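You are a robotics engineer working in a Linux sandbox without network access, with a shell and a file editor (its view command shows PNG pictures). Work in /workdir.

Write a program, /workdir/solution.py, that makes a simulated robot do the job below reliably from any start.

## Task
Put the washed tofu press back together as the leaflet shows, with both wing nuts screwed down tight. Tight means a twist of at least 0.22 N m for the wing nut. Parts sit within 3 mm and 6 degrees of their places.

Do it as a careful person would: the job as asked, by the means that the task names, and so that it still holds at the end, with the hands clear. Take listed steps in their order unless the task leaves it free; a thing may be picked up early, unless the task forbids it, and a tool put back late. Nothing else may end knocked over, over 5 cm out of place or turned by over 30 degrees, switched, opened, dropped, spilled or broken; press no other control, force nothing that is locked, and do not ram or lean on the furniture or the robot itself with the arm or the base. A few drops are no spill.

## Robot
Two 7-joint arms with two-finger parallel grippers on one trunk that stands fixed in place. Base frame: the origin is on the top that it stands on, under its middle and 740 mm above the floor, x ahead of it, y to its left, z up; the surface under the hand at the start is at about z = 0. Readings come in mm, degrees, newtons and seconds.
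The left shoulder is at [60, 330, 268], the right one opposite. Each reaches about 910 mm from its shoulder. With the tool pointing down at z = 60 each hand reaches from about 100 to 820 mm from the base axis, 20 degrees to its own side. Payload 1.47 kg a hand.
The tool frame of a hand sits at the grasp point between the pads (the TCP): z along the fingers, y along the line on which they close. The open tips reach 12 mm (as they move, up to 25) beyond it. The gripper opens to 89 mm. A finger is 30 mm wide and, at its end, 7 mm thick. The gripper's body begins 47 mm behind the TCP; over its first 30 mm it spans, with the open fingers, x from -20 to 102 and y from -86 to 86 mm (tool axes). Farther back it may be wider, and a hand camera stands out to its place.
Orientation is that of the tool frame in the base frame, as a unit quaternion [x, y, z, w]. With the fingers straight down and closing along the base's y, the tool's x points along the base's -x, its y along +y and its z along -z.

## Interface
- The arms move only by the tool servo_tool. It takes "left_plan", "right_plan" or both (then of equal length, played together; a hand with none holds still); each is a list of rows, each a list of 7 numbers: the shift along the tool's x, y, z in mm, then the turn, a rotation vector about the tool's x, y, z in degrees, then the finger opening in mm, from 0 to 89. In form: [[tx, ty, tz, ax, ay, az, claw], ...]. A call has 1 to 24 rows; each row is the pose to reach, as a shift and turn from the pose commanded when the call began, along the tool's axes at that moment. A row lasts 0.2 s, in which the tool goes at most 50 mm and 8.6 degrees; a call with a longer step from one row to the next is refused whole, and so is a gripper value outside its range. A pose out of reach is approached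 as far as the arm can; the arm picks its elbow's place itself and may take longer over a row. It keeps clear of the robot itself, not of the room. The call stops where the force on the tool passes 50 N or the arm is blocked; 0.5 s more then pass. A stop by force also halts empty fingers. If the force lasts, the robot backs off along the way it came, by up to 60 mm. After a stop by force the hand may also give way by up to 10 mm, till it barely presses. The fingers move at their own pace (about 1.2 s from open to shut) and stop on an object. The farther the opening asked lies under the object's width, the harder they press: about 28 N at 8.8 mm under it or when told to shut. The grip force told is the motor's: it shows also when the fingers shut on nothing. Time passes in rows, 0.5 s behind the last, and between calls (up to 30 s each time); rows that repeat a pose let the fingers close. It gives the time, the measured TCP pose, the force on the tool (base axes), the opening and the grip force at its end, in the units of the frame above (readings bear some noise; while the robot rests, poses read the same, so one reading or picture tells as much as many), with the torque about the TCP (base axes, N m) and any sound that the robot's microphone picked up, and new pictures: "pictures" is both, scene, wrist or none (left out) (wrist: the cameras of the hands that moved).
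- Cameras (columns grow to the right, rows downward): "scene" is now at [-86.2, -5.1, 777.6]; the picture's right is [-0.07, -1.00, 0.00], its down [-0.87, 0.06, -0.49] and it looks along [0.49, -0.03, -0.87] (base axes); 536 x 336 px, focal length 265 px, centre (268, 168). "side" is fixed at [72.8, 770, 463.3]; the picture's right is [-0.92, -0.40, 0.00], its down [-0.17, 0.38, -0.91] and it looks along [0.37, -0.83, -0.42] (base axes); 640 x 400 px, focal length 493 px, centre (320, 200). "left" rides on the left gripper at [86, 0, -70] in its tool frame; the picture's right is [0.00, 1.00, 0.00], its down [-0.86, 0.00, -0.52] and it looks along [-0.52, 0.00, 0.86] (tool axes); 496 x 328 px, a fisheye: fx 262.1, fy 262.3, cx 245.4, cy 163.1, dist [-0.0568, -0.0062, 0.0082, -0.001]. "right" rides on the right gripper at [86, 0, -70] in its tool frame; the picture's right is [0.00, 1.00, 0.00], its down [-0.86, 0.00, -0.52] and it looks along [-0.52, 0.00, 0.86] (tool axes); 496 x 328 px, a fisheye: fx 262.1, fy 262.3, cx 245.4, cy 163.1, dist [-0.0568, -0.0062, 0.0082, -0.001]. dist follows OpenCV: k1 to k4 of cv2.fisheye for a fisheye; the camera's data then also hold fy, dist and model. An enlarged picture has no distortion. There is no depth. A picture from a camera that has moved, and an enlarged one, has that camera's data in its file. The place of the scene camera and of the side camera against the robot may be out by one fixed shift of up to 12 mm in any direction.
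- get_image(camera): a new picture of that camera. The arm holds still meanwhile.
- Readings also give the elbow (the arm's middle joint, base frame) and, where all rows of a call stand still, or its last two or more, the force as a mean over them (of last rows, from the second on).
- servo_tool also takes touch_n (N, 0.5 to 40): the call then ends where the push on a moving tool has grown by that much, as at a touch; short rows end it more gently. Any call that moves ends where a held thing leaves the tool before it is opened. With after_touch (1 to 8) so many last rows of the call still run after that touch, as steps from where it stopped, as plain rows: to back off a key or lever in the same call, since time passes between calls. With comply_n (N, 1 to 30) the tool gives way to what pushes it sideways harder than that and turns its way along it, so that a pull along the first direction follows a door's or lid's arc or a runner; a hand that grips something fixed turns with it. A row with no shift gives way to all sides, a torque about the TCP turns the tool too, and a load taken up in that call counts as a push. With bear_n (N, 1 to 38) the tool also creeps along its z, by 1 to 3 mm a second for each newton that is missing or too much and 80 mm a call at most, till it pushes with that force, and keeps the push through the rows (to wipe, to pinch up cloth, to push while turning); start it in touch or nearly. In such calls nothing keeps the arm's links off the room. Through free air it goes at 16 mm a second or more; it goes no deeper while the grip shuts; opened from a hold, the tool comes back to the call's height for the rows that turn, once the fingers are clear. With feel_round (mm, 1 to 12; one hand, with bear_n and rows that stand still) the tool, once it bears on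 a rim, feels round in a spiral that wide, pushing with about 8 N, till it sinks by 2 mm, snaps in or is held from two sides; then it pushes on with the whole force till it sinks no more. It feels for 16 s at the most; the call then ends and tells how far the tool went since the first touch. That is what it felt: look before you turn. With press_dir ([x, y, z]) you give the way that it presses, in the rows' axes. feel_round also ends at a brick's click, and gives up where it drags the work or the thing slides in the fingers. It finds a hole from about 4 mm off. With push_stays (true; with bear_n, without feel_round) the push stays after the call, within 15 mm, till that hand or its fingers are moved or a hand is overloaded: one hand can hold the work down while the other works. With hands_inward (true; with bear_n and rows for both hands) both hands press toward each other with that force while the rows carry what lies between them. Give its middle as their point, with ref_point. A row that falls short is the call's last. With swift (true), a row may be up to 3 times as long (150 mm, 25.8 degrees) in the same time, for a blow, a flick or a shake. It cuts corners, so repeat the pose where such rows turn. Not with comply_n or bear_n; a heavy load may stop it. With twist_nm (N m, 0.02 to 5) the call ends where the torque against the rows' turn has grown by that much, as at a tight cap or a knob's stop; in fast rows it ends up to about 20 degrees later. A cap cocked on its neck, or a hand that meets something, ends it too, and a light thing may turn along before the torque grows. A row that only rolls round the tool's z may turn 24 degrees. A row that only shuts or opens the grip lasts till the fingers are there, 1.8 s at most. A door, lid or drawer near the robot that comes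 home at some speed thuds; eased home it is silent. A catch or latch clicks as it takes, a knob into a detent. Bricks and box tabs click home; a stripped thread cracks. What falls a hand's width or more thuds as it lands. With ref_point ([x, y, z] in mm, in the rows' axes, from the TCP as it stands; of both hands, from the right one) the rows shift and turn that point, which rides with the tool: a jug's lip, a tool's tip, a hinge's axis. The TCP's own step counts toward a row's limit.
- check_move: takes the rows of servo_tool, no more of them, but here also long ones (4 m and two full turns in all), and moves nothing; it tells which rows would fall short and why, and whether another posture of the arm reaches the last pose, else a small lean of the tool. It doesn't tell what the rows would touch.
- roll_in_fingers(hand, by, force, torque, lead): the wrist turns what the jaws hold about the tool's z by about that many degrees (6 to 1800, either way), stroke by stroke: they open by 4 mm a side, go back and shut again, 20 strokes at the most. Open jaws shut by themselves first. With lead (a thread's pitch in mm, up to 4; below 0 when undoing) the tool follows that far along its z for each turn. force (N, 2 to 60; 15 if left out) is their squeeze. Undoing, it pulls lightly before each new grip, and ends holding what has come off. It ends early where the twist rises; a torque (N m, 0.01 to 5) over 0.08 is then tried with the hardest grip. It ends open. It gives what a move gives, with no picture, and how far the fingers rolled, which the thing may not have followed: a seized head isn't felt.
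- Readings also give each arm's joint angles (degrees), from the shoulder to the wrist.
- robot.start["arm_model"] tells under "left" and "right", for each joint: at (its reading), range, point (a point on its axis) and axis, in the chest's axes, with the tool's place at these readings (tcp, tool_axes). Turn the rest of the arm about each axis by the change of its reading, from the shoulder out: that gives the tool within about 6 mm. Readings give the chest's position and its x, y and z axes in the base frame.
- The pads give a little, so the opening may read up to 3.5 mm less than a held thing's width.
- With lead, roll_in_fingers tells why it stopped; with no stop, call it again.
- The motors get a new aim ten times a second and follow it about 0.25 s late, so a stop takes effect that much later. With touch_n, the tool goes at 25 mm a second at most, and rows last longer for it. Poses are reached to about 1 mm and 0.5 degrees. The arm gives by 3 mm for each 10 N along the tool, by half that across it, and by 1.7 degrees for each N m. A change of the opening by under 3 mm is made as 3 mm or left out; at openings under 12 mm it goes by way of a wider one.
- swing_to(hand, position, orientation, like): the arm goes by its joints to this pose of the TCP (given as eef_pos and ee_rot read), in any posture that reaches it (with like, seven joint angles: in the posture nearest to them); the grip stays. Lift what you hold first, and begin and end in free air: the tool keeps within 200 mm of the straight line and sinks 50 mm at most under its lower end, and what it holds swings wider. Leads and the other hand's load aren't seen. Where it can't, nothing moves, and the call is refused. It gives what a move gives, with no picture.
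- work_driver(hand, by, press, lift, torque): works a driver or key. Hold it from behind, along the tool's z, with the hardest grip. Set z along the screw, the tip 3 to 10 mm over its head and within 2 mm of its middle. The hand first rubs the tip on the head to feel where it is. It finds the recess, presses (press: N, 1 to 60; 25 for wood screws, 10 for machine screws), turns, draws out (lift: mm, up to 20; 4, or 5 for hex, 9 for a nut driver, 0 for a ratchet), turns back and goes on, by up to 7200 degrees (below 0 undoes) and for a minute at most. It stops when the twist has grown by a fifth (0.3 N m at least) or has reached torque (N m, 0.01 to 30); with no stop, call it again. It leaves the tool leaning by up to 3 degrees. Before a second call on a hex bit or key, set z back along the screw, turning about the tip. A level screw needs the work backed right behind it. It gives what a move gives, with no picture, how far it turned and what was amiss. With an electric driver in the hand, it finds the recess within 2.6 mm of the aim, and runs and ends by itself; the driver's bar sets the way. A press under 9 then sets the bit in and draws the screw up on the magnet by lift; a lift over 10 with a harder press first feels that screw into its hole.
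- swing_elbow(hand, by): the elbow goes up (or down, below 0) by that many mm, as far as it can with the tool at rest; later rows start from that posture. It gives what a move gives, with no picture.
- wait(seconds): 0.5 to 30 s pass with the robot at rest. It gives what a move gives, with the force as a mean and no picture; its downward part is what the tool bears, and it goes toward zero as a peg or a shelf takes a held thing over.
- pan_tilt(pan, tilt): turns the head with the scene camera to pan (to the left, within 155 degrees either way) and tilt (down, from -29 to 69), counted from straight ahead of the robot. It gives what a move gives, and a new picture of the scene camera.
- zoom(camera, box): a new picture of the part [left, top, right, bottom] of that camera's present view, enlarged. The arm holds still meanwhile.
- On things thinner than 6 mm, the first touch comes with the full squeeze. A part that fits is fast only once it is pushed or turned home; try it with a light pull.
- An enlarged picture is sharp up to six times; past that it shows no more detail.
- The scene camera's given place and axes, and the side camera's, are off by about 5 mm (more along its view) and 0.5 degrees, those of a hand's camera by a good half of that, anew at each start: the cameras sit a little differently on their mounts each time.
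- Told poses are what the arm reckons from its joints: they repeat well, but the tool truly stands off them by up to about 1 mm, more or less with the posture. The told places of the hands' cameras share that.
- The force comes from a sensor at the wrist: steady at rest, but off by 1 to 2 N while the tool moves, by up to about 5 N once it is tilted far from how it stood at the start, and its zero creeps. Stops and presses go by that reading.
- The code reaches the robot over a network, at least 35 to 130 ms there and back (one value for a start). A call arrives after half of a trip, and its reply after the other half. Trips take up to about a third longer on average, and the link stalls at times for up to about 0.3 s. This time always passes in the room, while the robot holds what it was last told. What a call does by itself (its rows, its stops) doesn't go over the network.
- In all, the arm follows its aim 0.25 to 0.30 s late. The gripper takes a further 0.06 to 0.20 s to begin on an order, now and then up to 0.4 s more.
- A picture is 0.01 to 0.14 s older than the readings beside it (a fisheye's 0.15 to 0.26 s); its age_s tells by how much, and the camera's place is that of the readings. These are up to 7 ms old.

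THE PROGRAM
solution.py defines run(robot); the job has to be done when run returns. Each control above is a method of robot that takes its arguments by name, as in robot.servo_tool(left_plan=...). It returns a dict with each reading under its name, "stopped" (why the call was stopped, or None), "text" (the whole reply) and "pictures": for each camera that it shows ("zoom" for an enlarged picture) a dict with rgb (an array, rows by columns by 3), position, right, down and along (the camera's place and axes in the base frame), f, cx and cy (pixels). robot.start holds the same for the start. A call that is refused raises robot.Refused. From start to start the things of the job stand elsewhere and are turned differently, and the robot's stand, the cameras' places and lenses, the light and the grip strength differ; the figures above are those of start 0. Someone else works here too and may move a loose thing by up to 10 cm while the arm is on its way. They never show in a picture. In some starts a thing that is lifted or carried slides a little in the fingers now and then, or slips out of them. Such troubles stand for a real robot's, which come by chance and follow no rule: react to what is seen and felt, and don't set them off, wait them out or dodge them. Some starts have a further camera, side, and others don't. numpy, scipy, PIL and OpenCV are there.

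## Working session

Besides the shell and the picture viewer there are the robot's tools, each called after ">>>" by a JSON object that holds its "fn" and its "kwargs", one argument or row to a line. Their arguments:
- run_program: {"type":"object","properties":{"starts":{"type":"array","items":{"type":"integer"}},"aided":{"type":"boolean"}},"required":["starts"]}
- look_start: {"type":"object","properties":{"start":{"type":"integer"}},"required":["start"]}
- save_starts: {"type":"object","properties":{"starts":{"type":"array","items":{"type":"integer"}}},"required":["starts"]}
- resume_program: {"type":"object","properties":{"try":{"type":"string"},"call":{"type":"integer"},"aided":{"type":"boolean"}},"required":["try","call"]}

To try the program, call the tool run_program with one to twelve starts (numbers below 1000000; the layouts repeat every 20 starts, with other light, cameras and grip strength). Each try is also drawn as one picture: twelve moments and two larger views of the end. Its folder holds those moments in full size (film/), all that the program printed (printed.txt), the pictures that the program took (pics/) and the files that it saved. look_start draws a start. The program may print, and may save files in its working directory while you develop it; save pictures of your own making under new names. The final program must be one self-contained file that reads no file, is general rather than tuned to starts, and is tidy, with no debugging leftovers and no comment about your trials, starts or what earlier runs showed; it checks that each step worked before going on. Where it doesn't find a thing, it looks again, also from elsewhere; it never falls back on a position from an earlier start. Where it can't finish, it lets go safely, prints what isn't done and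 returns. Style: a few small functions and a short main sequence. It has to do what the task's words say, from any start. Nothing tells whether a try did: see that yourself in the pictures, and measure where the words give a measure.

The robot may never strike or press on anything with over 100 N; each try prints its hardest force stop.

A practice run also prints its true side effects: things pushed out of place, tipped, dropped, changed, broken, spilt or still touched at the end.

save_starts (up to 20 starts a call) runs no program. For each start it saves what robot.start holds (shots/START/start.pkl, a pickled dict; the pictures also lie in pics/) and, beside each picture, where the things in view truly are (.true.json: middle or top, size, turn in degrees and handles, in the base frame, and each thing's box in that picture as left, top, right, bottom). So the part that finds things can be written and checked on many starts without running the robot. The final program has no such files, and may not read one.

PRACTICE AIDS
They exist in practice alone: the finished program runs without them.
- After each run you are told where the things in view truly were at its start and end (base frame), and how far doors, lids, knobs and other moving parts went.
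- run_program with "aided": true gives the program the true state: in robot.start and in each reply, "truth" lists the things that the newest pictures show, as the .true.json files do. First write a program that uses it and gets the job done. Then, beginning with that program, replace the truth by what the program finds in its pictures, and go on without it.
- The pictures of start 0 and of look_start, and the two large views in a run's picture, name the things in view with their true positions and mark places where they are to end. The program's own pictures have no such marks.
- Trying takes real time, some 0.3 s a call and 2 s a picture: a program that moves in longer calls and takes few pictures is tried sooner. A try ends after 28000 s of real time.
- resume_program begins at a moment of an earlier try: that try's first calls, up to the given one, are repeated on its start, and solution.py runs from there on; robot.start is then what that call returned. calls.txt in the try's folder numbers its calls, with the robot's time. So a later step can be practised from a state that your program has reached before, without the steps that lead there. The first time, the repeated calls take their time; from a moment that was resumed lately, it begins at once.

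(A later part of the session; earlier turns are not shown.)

```bash
cd /workdir; ls; wc -l dev/p*.py; cat dev/p9_nuts.py
```

```text
dev
pics
runs
shots
solution.py
start0
tmp
   182 dev/p1_geom.py
   191 dev/p2_shapes.py
   141 dev/p3_fit.py
   169 dev/p4_detect.py
   258 dev/p5_arm.py
   332 dev/p6_cell.py
   234 dev/p7_look.py
   431 dev/p8_parts.py
   326 dev/p9_nuts.py
    52 dev/parm.py
     8 dev/pk.py
  2324 total
from p8_parts import *
# ---------------------------------------------------------------- the wing nuts

THREAD_START, PITCH = 124.7, 1.25
STROKE, LAG, FORK, FORK_OPEN = 230.0, 27.0, 20.5, 56.0
SNUG, TIGHT = 0.1, 0.33
NUT_STEPS = [Step(NUT, shift(side * STUD_X, 0, THREAD_START), STUD_TOP - THREAD_START, 0, 4) for side in SIDES]
HUB_GRASPS = [Grasp(shift(z=2) @ turn("x", 180) @ turn("z", spin) @ shift(z=-finger_reach(18)), 18, 0) for spin in (0, 180)]


def stands(nut):
    return tilt_of(nut.pose) < 12


def even_out(nut):
    """Takes the wings as level and the nut as resting on the table or a board, as near as it does."""
    lowest, tips = nut.outline[:, 2].min(), apply(nut.pose, (0, 0, 17))
    ground = 0 if lowest < 4 else 8 if lowest < 12 else lowest
    if stands(nut):
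        nut.pose = upright(*nut.pose[:2, 3], ground, yaw_of(nut.pose))
    elif tilt_of(nut.pose) < 168:
        heading = np.degrees(np.arctan2(nut.pose[0, 2], -nut.pose[1, 2]))
        nut.pose = upright(*tips[:2], tips[2] + ground - lowest, heading) @ turn("x", tilt_of(nut.pose)) @ shift(z=-17)
    return ground


def loose_grasps(nut, ground):
    """Ways to grab the nut from any side and at a slant; it may turn in them, so they serve only to shift it."""
    grasps = []
    for heading in yaw_of(nut.pose) + np.arange(0, 360, 18):
        frame = upright(*nut.middle[:2], ground + 1.5, heading)
        across = apply(inv(frame), nut.outline)[:, 1]
        width, middle = round(np.ptp(across)), (across.min() + across.max()) / 2
        for lean in (-36, -28, -20, 0, 20, 32, 44):
            corner = (15 - abs(lean) / 3) * np.sin(np.radians(abs(lean)))
            tool = frame @ pointing_down(0, middle, corner, 0, lean) @ shift(lean / 3, 0, -finger_reach(width))
            skew = abs(np.sin(np.radians(2 * (heading - yaw_of(nut.pose)))))
            grasps.append(Grasp(inv(nut.pose) @ tool, width, 3 + 2 * skew, 14, width - 17))
    return grasps


def tipping_plans(cell, nut):
    """Ways to take a lying nut by its wing tips and set it down tipped up, or first at a handier place.

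    A nut that lies with its wings down takes two such moves.
    """
    level = Thing(NUT, nut.pose)
    ground, tilt = even_out(level), tilt_of(nut.pose)
    over = upright(*apply(level.pose, (0, 0, 17))[:2], ground + 1.5 + finger_reach(41), yaw_of(level.pose))
    grasps = [Grasp(inv(level.pose) @ over @ shift(y=-offset) @ turn("x", 180) @ turn("z", spin), 41, abs(offset - 5) / 4, play)
              for offset in (-9, -5, 0, 5, 9, 12) for spin in (90, -90) for play in (13, 9)]
    grasps = [grasp._replace(cost=grasp.cost + 3 * (grasp.play < 13)) for grasp in grasps]
    nut.pose = level.pose
    plans = shifting_plans(cell, nut, free_places(cell, nut, turn("x", 86 if tilt > 105 else max(0, tilt - 63))), grasps, 70)
    plans, detour = [plan for plan in plans if plan.cost < 28], DETOUR * (1 + nut.shifts)
    if not plans or plans[0].cost > detour + 5:
        places = [place for place in free_places(cell, nut, turn("x", tilt)) if place[0, 2] > 0.4]
        plans += [plan._replace(cost=plan.cost + detour)
                  for plan in shifting_plans(cell, nut, places, grasps + loose_grasps(nut, ground)) if plan.cost < 30]
    return sorted(plans, key=lambda plan: plan.cost)


def sweep(cell, arm, stud):
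    """The cost of a stroke at the stud, the tool's yaw at which it starts, and the arm's posture halfway."""
    hand, options = hand_shape(round(FORK_OPEN)).skin, []
    place = *stud[:2, 3], BAR_TOP + 4 + finger_reach(FORK)
    obstacles = [(thing.kind, thing.pose) for thing in cell.of(LEAFLET) if thing.pose is not None] + cell.frame
    for swivel in (0, 20, -20, 40, -40):
        start = outward(arm, stud[:3, 3]) + swivel + STROKE / 2
        tools = [pointing_down(*place, start - angle) for angle in np.linspace(0, STROKE, 9)]
        angles, costs = cell.postures(arm, tools)
        room = min(clearance(apply(tool, hand), obstacles, 30) for tool in tools)
        options.append((costs.max() + abs(swivel) / 20 + (30 - room if room > 8 else np.inf), start))
    return min(options)


def turn_nut(arm, degrees, limit, pace=20, **options):
    """Turns the hand clockwise; tells whether the twist grew by the limit."""
    count = int(np.clip(np.ceil(degrees / pace), 1, 24))
    arm.play([[0, 0, 0, 0, 0, degrees * (row + 1) / count, arm.opening] for row in range(count)], twist_nm=limit, **options)
    note("turn", degrees, limit, str(arm.reply["stopped"])[:60], arm.pose[2, 3], arm.angles[6], arm.reading("force"), str(arm.reading("wrist_torque")), arm.gap)  #D
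    return bool(arm.reply["stopped"])


def start_nut(cell, nut, step):
    """Brings the nut from wherever it is onto its stud and gives it the first turn."""
    def planner(cell, nut):
        if not stands(nut):
            return tipping_plans(cell, nut)
        ground, stud = even_out(nut), cell.base.pose @ step.seat
        able = [arm for arm in cell.arms if sweep(cell, arm, stud)[0] < np.inf]
        plans = plans_for(cell, nut, nut.pose, [stud @ turn("z", yaw) for yaw in range(0, 360, 60)], HUB_GRASPS)
        places = (place for place in free_places(cell, nut, np.eye(4)) if norm((place - nut.pose)[:2, 3]) > 100)
        return ([plan for plan in plans if plan.arm in able and plan.cost < 20 + DETOUR * nut.shifts]
                or shifting_plans(cell, nut, places, HUB_GRASPS + loose_grasps(nut, ground)))

    if not cell.holder(nut):
        fetch(cell, nut, planner)
    arm = cell.holder(nut)
    yaw = sweep(cell, arm, cell.base.pose @ step.seat)[1] + yaw_of(turn("x", 180) @ arm.hold)
    insert(cell, arm, step.seat @ turn("z", yaw - yaw_of(cell.base.pose)), step)
    turn_nut(arm, STROKE, 0.2, bear_n=3)
    nut.pose = upright(*(cell.base.pose @ step.seat)[:3, 3], yaw_of(arm.load_pose) + LAG)
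    nut.step, nut.seat, arm.held = step, inv(cell.base.pose) @ nut.pose, None
    nut.turned_by = arm
    arm.fingers(FORK_OPEN)
    measure_nut(cell, arm, nut)


def measure_nut(cell, arm, nut):
    """Looks how far down its stud the nut is and how its wings stand, from where the hand is or else from the side."""
    for swivel in (None, 40, -40):
        if swivel is not None:
            if not face(cell, arm, nut.middle, 230, [(swivel, 0), (swivel, 15), (0, 0)]):
                continue
            measure_base(cell, arm, arm.look(cell.base.outline))
        view = arm.look(apply(nut.pose, box_corners((-24, 24), (-24, 24), (-10, 26))))
        for yaws, spread, least in (((0, -25, 25), (1, 1, 1.5, 1, 1, 8), SURE), (range(0, 180, 20), (2, 2, 4, 3, 3, 8), LIKELY)):
            merit, pose = surest(examine(NUT, nut.pose @ turn("z", yaw), view, spread, cell.occluders(nut)) for yaw in yaws)
            dump("nut", view, [(NUT, pose)], merit, pose[2, 3], untwist(inv(nut.pose) @ pose))  #D
            if merit > least and tilt_of(pose) < 8 and pose[2, 3] < THREAD_START + 4:
                nut.pose = upright(*pose[:3, 3], yaw_of(pose))
                nut.seat = inv(cell.base.pose) @ nut.pose
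                return
    nut.lose()
    raise Trouble("a wing nut is not on its stud")


def fork(cell, arm, nut, start):
    """Sets the jaws on either side of the nut's wings; gives the degrees that are left of the stroke."""
    def astride():
        return pointing_down(*nut.pose[:2, 3], nut.pose[2, 3] + 4 + finger_reach(FORK), start - spent) @ inv(arm.bias)

    spent = (start - yaw_of(nut.pose)) % 180
    if norm((astride() - arm.aim)[:3, 3]) > 6:
        arm.fingers(FORK_OPEN)
        cell.travel(arm, raised(astride(), 30))
        measure_nut(cell, arm, nut)
        spent += (start - spent - yaw_of(nut.pose) + 90) % 180 - 90
        cell.travel(arm, raised(astride(), 30))
        if not arm.line(astride(), 4, touch_n=5):
            raise Trouble("the jaws don't get round a wing nut")
    else:
        back = (yaw_of(astride()) - yaw_of(arm.aim) + 60) % 360 - 60
        move, count = untwist(inv(arm.aim) @ astride())[:3], int(abs(back) / 22) + 1
        arm.play([[*move * (row + 1) / count, 0, 0, -back * (row + 1) / count, FORK_OPEN] for row in range(count)])
        arm.go(astride())
    arm.fingers(FORK)
    return STROKE - spent


def release_nut(cell, arm, nut, degrees):
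    """Opens the jaws after the nut has been turned by about that much, and looks at it."""
    nut.pose = nut.pose @ turn("z", -degrees)
    arm.fingers(FORK_OPEN)
    measure_nut(cell, arm, nut)


def turned_since(arm, yaw):
    return (yaw - yaw_of(arm.pose) + 20) % 360 - 20


def run_down(cell, nut, down_to):
    """Screws the nut down its stud, with the jaws loosely round it, until it is snug or down to that height."""
    arm = nut.turned_by
    start = sweep(cell, arm, nut.pose)[1]
    for _ in range(24):
        left = (nut.pose[2, 3] - down_to) / PITCH * 360
        if left < 40:
            return
        degrees, yaw = min(fork(cell, arm, nut, start), left + LAG), yaw_of(arm.pose)
        snug = turn_nut(arm, degrees, SNUG, pace=10 if nut.pose[2, 3] < BAR_TOP + 1.2 else 20)
        release_nut(cell, arm, nut, max(0, turned_since(arm, yaw) - LAG))
        if snug and nut.pose[2, 3] < BAR_TOP + 2:
            return
    raise Trouble("a wing nut doesn't go down its stud")


def tighten(cell, nut, torque):
    """Grips the nut hard and turns it in small steps until it takes the torque twice in a row, or far more once."""
    arm = nut.turned_by
    start = sweep(cell, arm, nut.pose)[1]
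    for _ in range(8):
        degrees, yaw = fork(cell, arm, nut, start), yaw_of(arm.pose)
        idle, taken, tight = arm.reading("wrist_torque")[2], [0.0], False
        arm.fingers(2 * HUB_RADIUS - 10)
        note("gripped", arm.gap, arm.reading("force"), arm.reading("wrist_torque"))  #D
        while not tight and turned_since(arm, yaw) < degrees and sum(np.array(taken) > 0.2) < 45:
            step = 4 if turned_since(arm, yaw) < 14 else 2 if len(taken) > 18 and taken[-1] < torque - 0.1 else 1
            arm.play([[0, 0, 0, 0, 0, step, arm.opening]] * 3)
            taken.append(arm.reading("wrist_torque")[2] - idle)
            tight = min(taken[-2:]) >= torque or taken[-1] > torque + 0.12
        note("steps", idle, turned_since(arm, yaw), arm.gap, arm.reading("force"), np.array(taken[4:]))  #D
        release_nut(cell, arm, nut, max(0, turned_since(arm, yaw) - LAG + 4))
        if tight and nut.pose[2, 3] < BAR_TOP + 3:
            return
    raise Trouble("a wing nut doesn't get tight")


# ---------------------------------------------------------------- the job

def persist(cell, action, *arguments):
    """Tries the action until it works, clearing up after each failure; gives up when it no longer gets on."""
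    failures = collections.Counter()
    while True:
        try:
            if failures:
                take_stock(cell)
            return action(cell, *arguments)
        except Trouble as trouble:
            note("TROUBLE", trouble)  #D
            print(f"That didn't work: {trouble}.")
            stage = len(cell.seated())
            failures[stage] += 1
            if failures[stage] == 12:
                raise
            if not isinstance(trouble, Moved):
                clear_up(cell)


def clear_up(cell):
    """Lifts the hands out of the work, puts down what they still hold, and takes them to the side."""
    for arm in cell.arms:
        try:
            arm.check_hold()
            arm.rise(np.clip(OVER_STUDS + 30 - arm.aim[2, 3], 0, 60))
            if arm.held:
                put_aside(cell, arm)
            cell.park(arm)
        except Trouble as trouble:
            note("TROUBLE in clearing up", trouble)  #D
            print(f"While clearing up: {trouble}.")


def take_stock(cell):
    """Looks at the base and finds the parts that have been lost.

    Long walls that nothing locks yet may have been hit, and are checked anew; a nut found on a stud stays there.
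    """
    arm = None if cell.holder() else face_anyhow(cell, cell.base.pose[:3, 3], 330)
    if arm is not None:
        measure_base(cell, arm, arm.look(cell.base.outline))
    lost = [thing for thing in cell.of(*PARTS) if thing.pose is None and thing.sought_at]
    for thing in lost:
        seek(cell, thing)
    if lost and all(thing.kind is not SHORT_WALL for thing in cell.seated()):
        for wall in cell.of(LONG_WALL):
            wall.seat = wall.step = None
    for nut, step in itertools.product(cell.of(NUT), NUT_STEPS):
        if nut in lost and stands(nut) and misfit(cell, nut, step.seat)[0] < 5:
            nut.step, nut.seat = step, inv(cell.base.pose) @ nut.pose
            nut.turned_by = min(cell.arms, key=lambda arm: sweep(cell, arm, nut.pose)[0])


def survey(cell):
    view = overview(cell)
    pick_out(cell, cell.of(LEAFLET, BASE), view, TABLE)
    if cell.base.pose is None:
        seek(cell, cell.base)
    for arm in cell.arms:
        persist(cell, calibrate, arm)
    align_head(cell, view)
    pick_out(cell, cell.of(*PARTS), view, TABLE)
    find_boards(cell, view)
    for spot in np.array(LOOKOUTS[1::-1]):
        view = lookout(cell, spot)
        if view is not None:
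            sharpen(cell, view)
            pick_out(cell, cell.of(*PARTS), view, square(spot, 250))
            find_boards(cell, view)


def part_for(cell, step):
    """The thing that has been put on in that step, or else the nearest loose one of its kind."""
    place = (cell.base.pose @ step.seat)[:3, 3]
    things = [thing for thing in cell.of(step.kind) if thing.step is step or thing.step is None]
    return min(things, key=lambda thing: (thing.step is None, not cell.holder(thing),
                                          np.inf if thing.pose is None else norm(thing.middle - place)))


def build(cell):
    """Does those of the leaflet's steps that are still open."""
    for step in STEPS:
        thing = part_for(cell, step)
        if thing.step is None:
            assemble(cell, thing, step)
            cell.forget_refusals()
            save(cell, step.kind.name)  #D


def fasten(cell):
    """Runs the first nut down to the bar and the second till it is snug, then tightens them in turn."""
    for step, down_to in zip(NUT_STEPS, (BAR_TOP + 0.2, 0)):
        nut = part_for(cell, step)
        if nut.step is None:
            start_nut(cell, nut, step)
            cell.forget_refusals()
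        run_down(cell, nut, down_to)
        save(cell, "nut")  #D
    for torque, step in itertools.product((0.5 * TIGHT, TIGHT, TIGHT), NUT_STEPS):
        tighten(cell, part_for(cell, step), torque)


def withdraw(cell):
    """Lowers whatever a hand still holds until it rests, lets go, and takes both hands away."""
    for arm in cell.arms:
        try:
            if arm.held:
                set_down(arm)
            cell.park(arm)
        except Trouble as trouble:
            print(f"While withdrawing: {trouble}.")
            arm.rise(100, 30)


def run(robot):
    cell = Cell(robot)
    try:
        survey(cell)
        persist(cell, build)
        persist(cell, fasten)
        print("The press is together and both wing nuts are tight.")
    except Trouble as trouble:
        missing = [thing.kind.name for thing in cell.of(*PARTS) if thing.seat is None]
        print(f"Not done: {trouble}. The wing nuts are not tight. Not in place: {', '.join(missing) or 'nothing'}.")
    withdraw(cell)
```

```bash
cd /workdir; cat dev/p7_look.py; cat tmp/t23.py; cat dev/ed.py
```

```text
from p6_cell import *
# ---------------------------------------------------------------- looking

TABLE = ((20, -600), (620, 600))
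LOOKOUTS = ((270, 370), (310, -360), (330, 0), (130, 170), (130, -170), (480, 330), (480, -330), (150, 480), (150, -480))
SURE, LIKELY = 0.68, 0.55


def surest(sightings):
    return max(sightings, key=lambda sighting: sighting.merit)


def square(middle, half):
    return middle[:2] - half, middle[:2] + half


def outward(arm, point):
    return np.degrees(np.arctan2(*(point[1::-1] - arm.shoulder[1::-1])))


def face(cell, arm, point, distance, slants):
    """Aims the hand's camera at the point with the first of these swivels and leans that works, if any does."""
    for swivel, lean in slants:
        eye = pointing_down(0, 0, 0, outward(arm, point) + swivel, lean) @ MOUNT
        eye[:3, 3] = point - distance * eye[:3, 2]
        if clearance(apply(eye @ inv(MOUNT), cell.carried(arm)), cell.obstacles(), 30) > 25:
            try:
                cell.travel(arm, eye @ inv(MOUNT))
                return True
            except NoWay:
                pass
    return False


def face_anyhow(cell, point, distance, first_swivel=0):
    """Gives the arm that then looks at the point, or None."""
    slants = [(first_swivel + swivel, lean) for swivel in (0, 50, -50, 110, -110) for lean in (0, 20, 35)]
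    arms = [cell.holder()] if cell.holder() else sorted(cell.arms, key=lambda arm: norm(arm.aim[:3, 3] - point))
    return next((arm for arm in arms if face(cell, arm, point, distance, slants)), None)


def overview(cell):
    """The table as the head sees it, joined from enlarged tiles."""
    for arm in cell.arms:
        cell.park(arm)
    whole = View(cell.robot.pan_tilt(pan=0, tilt=62)["pictures"]["scene"])
    volume = box_corners((-20, 900), (-640, 660), (0, 60))
    pixels = np.clip(whole.project(volume), 0, whole.shown.shape[::-1])
    xs, ys = (np.linspace(low, high, count).tolist() for low, high, count in zip(pixels.min(0), pixels.max(0), (5, 4)))
    blockers = cell.arms[0].blockers + [item for arm in cell.arms for item in cell.parked[arm]]
    tiles = [cell.robot.zoom(camera="scene", box=[xs[i], ys[j], xs[i + 1], ys[j + 1]])["pictures"]["zoom"]
             for i in range(4) for j in range(3)]
    view = overhead([View(tile, blockers=blockers) for tile in tiles], volume, 0.9)
    view.pose = cell.head_correction @ view.pose
    return view


def lookout(cell, spot, swivel=0):
    """The surroundings of the spot as a hand sees them from high up, or None."""
    point = np.array([*spot[:2], 0.0])
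    arm = face_anyhow(cell, point, 440, swivel)
    if arm is None:
        return None
    camera = arm.pose @ MOUNT
    tiles = [arm.look(apply(camera, 400 * box_corners((0, 0.72 * x), (-0.1, y), [1])), settle=(x, y) == (-1, -0.8))
             for x in SIDES for y in (-0.8, 0.6)]
    return overhead(tiles, box_corners(*zip(*square(point, 330)), (0, 70)), 0.9)


def adopt(thing, sighting):
    """Takes the sighting for true, unless it is doubtful or the thing has often been sought there in vain."""
    merit, pose = sighting
    note("locate", thing.kind.name, merit, *([] if pose is None else [pose[:3, 3], yaw_of(pose), tilt_of(pose)]))  #D
    if merit > SURE and sum(gap_between(pose, earlier)[0] < 15 for earlier in thing.sought_at) < 3:
        thing.pose = pose


def pick_out(cell, things, view, area, askew=False):
    """Notes the poses of those unknown things that the view shows."""
    for thing in things:
        if thing.pose is None:
            adopt(thing, locate(thing.kind, view, area, cell.occluders(thing), askew))
    dump("pick_out", view, cell.around())  #D


def trace(cell, thing, view):
    """Looks for a lost part straight below where it was, and leaning or lying on other things round there."""
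    last, others = thing.sought_at[-1], cell.occluders(thing)
    lowest = apply(last, thing.kind.corners)[:, 2].min()
    sightings = [examine(thing.kind, raised(last, -fall), view, (3, 3, 5, 4, 4, 3), others) for fall in np.arange(0, lowest, 10)]
    sightings = [sighting for sighting in sightings if plausible(thing.kind, sighting.pose, view, others)]
    adopt(thing, surest(sightings + [locate(thing.kind, view, square(last[:3, 3], 150), others, True)]))
    dump("trace", view, cell.around())  #D


def seek(cell, thing):
    """Looks for the thing from several sides where it was last, then with the head, then from further places."""
    last = [pose[:2, 3] for pose in thing.sought_at[-1:]]
    spots = sorted(np.array(LOOKOUTS), key=lambda spot: sum(norm(spot - place) for place in last))
    looks = [(place, swivel) for place in last for swivel in (0, 100, -100)]
    for count, (spot, swivel) in enumerate(looks + [(None, 0)] + [(spot, swivel) for swivel in (0, 90) for spot in spots]):
        view = lookout(cell, spot, swivel) if spot is not None else None if cell.holder() else overview(cell)
        if view is not None:
            pick_out(cell, [thing], view, TABLE if spot is None else square(spot, 250))
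            if thing.pose is None and thing.kind in PARTS and count < len(looks):
                trace(cell, thing, view)
            elif thing.kind in PARTS and swivel:
                pick_out(cell, [thing], view, square(spot, 150), True)
        if thing.pose is not None:
            return
    del thing.sought_at[:-1]
    raise Trouble(f"the {thing.kind.name} is nowhere to be seen")


def refind(cell, arm, thing):
    """Looks at the thing from where the hand is; it is lost if it doesn't show there."""
    kind, others = thing.kind, cell.occluders(thing)
    view = arm.look(apply(thing.pose, kind.middle + box_corners(*zip(-kind.extent - 6, kind.extent + 6))))
    guesses = [thing.pose @ turn("z", roll) for roll in ((0, -20, 20, -38, 38) if kind is NUT else (0,))]
    spread = (2, 2, 2, 6, 6, 6) if kind is NUT else (4, 4, 4, 4, 4, 3)
    best = surest(examine(kind, guess, view, spread, others) for guess in guesses)
    if best.merit < SURE:
        best = surest([best, locate(kind, view, square(thing.middle, 50), others)])
    dump("refind", view, [(kind, best.pose)], kind.name, best.merit, untwist(inv(thing.pose) @ best.pose), others=others)  #D
    if best.merit > LIKELY:
        thing.pose = best.pose
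    else:
        thing.lose()


def press_shape(cell):
    """The base and all that sits on it, as one shape."""
    whole = Kind("press")
    whole.rods, whole.twins = BASE.rods, [np.eye(4)]
    for kind, seat in [(BASE, np.eye(4))] + [(thing.kind, thing.seat) for thing in cell.seated()]:
        whole.include(kind, seat)
    return whole


def seek_base(cell, arm):
    before = cell.base.pose
    press = Thing(press_shape(cell), before)
    press.lose()
    arm.line(raised(arm.aim, max(0, OVER_STUDS + 20 - apply(arm.aim, cell.carried(arm))[:, 2].min())))
    cell.set_base(None)
    try:
        seek(cell, press)
        pose = min((press.pose @ twin for twin in BASE.twins), key=lambda twin: gap_between(twin, before)[1])
        before = upright(*pose[:2, 3], 0, yaw_of(pose))
    finally:
        cell.set_base(before)


def measure_base(cell, arm, view):
    """Corrects the base's pose from the view; where it has been moved, finds it anew and tells so."""
    before, others = cell.base.pose, cell.occluders(cell.base)
    pose, share, _ = fit(BASE, before, [view], (1.5, 1.5, 0.7, 0.2, 0.2, 0.7), others)
    if share < LIKELY:
        farther, more, _ = fit(BASE, before, [view], (6, 6, 1, 0.3, 0.3, 3), others)
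        pose, share = (farther, more) if more > share + 0.12 else (pose, share)
    dump("base", view, [(BASE, pose)], share, untwist(inv(before) @ pose), others=others)  #D
    if share > 0.42:
        cell.set_base(pose)
    elif fit(press_shape(cell), before, [view], (1, 1, 0.5, 0.2, 0.2, 0.5), cell.occluders(cell.base, *cell.seated()))[1] < 0.42:
        seek_base(cell, arm)
        return False
    return True


def calibrate(cell, arm):
    """Finds how the hand's camera sits on its mount, from views of the base from several sides."""
    base, sightings, spread = cell.base, [], (9, 9, 6, 1, 1, 2)
    for slants in (((-110, 0), (-90, 10), (-130, 20)), ((0, 20), (30, 30), (-30, 30)),
                   ((110, 0), (90, 10), (130, 20)), ((0, -15), (40, -15), (-40, -15), (0, 0))):
        if face(cell, arm, base.pose[:3, 3], 310, slants):
            view = arm.look(base.outline)
            guess = fit(BASE, base.pose, [view], spread, cell.occluders(base))[0]
            pose, share, information = fit(BASE, guess, [view], spread, cell.occluders(base))
            dump("cal", view, [(BASE, pose)], share)  #D
            if share < LIKELY:
                seek_base(cell, arm)
                raise Trouble("the base was not where it had been")
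            sightings.append((view.told, inv(view.pose) @ pose, information))

    def stand(x):
        return upright(*base.pose[:2, 3], 0, yaw_of(base.pose)) @ upright(*x[6:8], 0, x[8])

    def misfits(x):
        rows = [x[:6] / (3, 3, 5, 0.3, 0.3, 0.3)]
        for told, seen, information in sightings:
            doubt = np.linalg.cholesky(inv(information) + np.diag(np.repeat([0.15, 0.03], 3) ** 2))
            rows.append(np.linalg.solve(doubt, untwist(inv(stand(x)) @ told @ twist(x[:6]) @ seen)))
        return np.concatenate(rows)

    best = least_squares(misfits, np.zeros(9))
    note("calibrated", arm.name, best.x, best.cost)  #D
    if len(sightings) < 3 or best.cost > 400:
        raise Trouble(f"the {arm.name} camera's views of the base don't agree")
    arm.correction, base.pose = twist(best.x[:6]), stand(best.x)


def align_head(cell, view):
    """Shifts the head's camera so that the base shows where the hands found it."""
    pose, share, _ = fit(BASE, cell.base.pose, [view], (9, 9, 12, 0.7, 0.7, 2))
    for _ in range(2 if share > SURE else 0):
        correction = shift(*(cell.base.pose - pose)[:3, 3])
        view.pose, cell.head_correction = correction @ view.pose, correction @ cell.head_correction
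        pose = fit(BASE, correction @ pose, [view], (4, 4, 12, 0.7, 0.7, 1))[0]
    note("head", share, cell.head_correction[:3, 3])  #D


def find_boards(cell, view):
    """A board is told by the walls that stand in its cleats."""
    for kind, wall_kind, slots in ((FIRST_BOARD, LONG_WALL, (shift(0, 15, 8), shift(0, 95, 8))),
                                   (SECOND_BOARD, SHORT_WALL, (upright(-95, -65, 8, 90), upright(-30, -65, 8, 90)))):
        (board,) = cell.of(kind)
        walls = [upright(*wall.pose[:2, 3], 8, yaw_of(wall.pose)) for wall in cell.of(wall_kind) if wall.pose is not None]
        guesses = [wall @ twin @ inv(slot) for wall in walls for twin in wall_kind.twins for slot in slots]
        if board.pose is None and guesses:
            merit, pose = surest(examine(kind, guess, view, (5, 5, 1, 0.3, 0.3, 1.5), cell.occluders(board)) for guess in guesses)
            note("board", merit, pose[:3, 3], yaw_of(pose))  #D
            board.pose = upright(*pose[:2, 3], 0, yaw_of(pose)) if merit > LIKELY else None


def sharpen(cell, view):
    """Improves the poses of the loose things that the view shows well."""
    for thing in cell.of(*PARTS, *BOARDS):
        if thing.pose is not None:
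            flat = thing.kind in BOARDS
            merit, pose = examine(thing.kind, thing.pose, view, (3, 3, 0.3, 0.1, 0.1, 1) if flat else (3, 3, 3, 3, 3, 2),
                                  cell.occluders(thing))
            if merit > SURE:
                note("sharpen", thing.kind.name, merit, apply(pose, thing.kind.middle) - thing.middle)  #D
                thing.pose = pose
exec(open('/workdir/tmp/t21.py').read().split("if __name__")[0])
import re
def make_tip(r,ch):
    tip=Shape(0.5); tip.loop(circle((0,0,0),r,40)); tip.solid(np.vstack([circle((0,0,0),r,40),circle((0,0,-ch),4,40)])); return tip
def tip_height(v,pose,tip):
    res=[]
    for dz in (-1.5,0,1.5):
        p,share,_=fit(tip,shift(*pose[:2,3],STUD_TOP+dz),[v],(0.2,0.2,1,0.01,0.01,0.01),[(NUT,pose)])
        res.append((share,p))
    share,p=max(res,key=lambda r:r[0]); return share,p
if __name__=='__main__':
  run=sys.argv[1]; L=open('/workdir/runs/%s/log.txt'%run).read().splitlines()
  for l in L:
    m=re.match(r'#(\d+) nut ([\d.]+) ([\d.]+)',l)
    if l.startswith(('SAVED state9','SAVED state10')): print(l[:20])
    if l.startswith('turn'): print('t%.0f%s'%(float(l.split()[1]),'!' if 'stopped' in l else ''),end=' ')
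    if l.startswith('steps'): print('s%.0f'%float(l.split()[2]),end=' ')
    if m and float(m.group(2))>0.6:
        v,items,_=load(run,int(m.group(1))); pose=items[0][1]; out=[]
        for r in (3.2,):
            share,p=tip_height(v,pose,make_tip(r,0.8)); out.append('%.2f (%.2f)'%(pose[2,3]+STUD_TOP-p[2,3],share))
        print('#%s %.2f ->'%(m.group(1),pose[2,3]),*out,'yaw %.0f'%yaw_of(pose))
def sub(f,a,b,n=1):
    s=open(f).read()
    assert s.count(a)>=1,(f,a[:60])
    assert n==0 or s.count(a)==n,(f,a[:60],s.count(a))
    open(f,'w').write(s.replace(a,b))
def redo(f,name,new):
    """replace def/method `name` by new text"""
    import re
    s=open(f).read()
    m=re.search(r'^( *)def %s\(.*\n(?:(?:\1 +.*|)\n)*'%name,s,re.M); assert m,(f,name)
    old=m.group(0); tail=old[len(old.rstrip('\n')):]
    open(f,'w').write(s.replace(old,new.strip('\n')+tail if new.strip() else ''))
```

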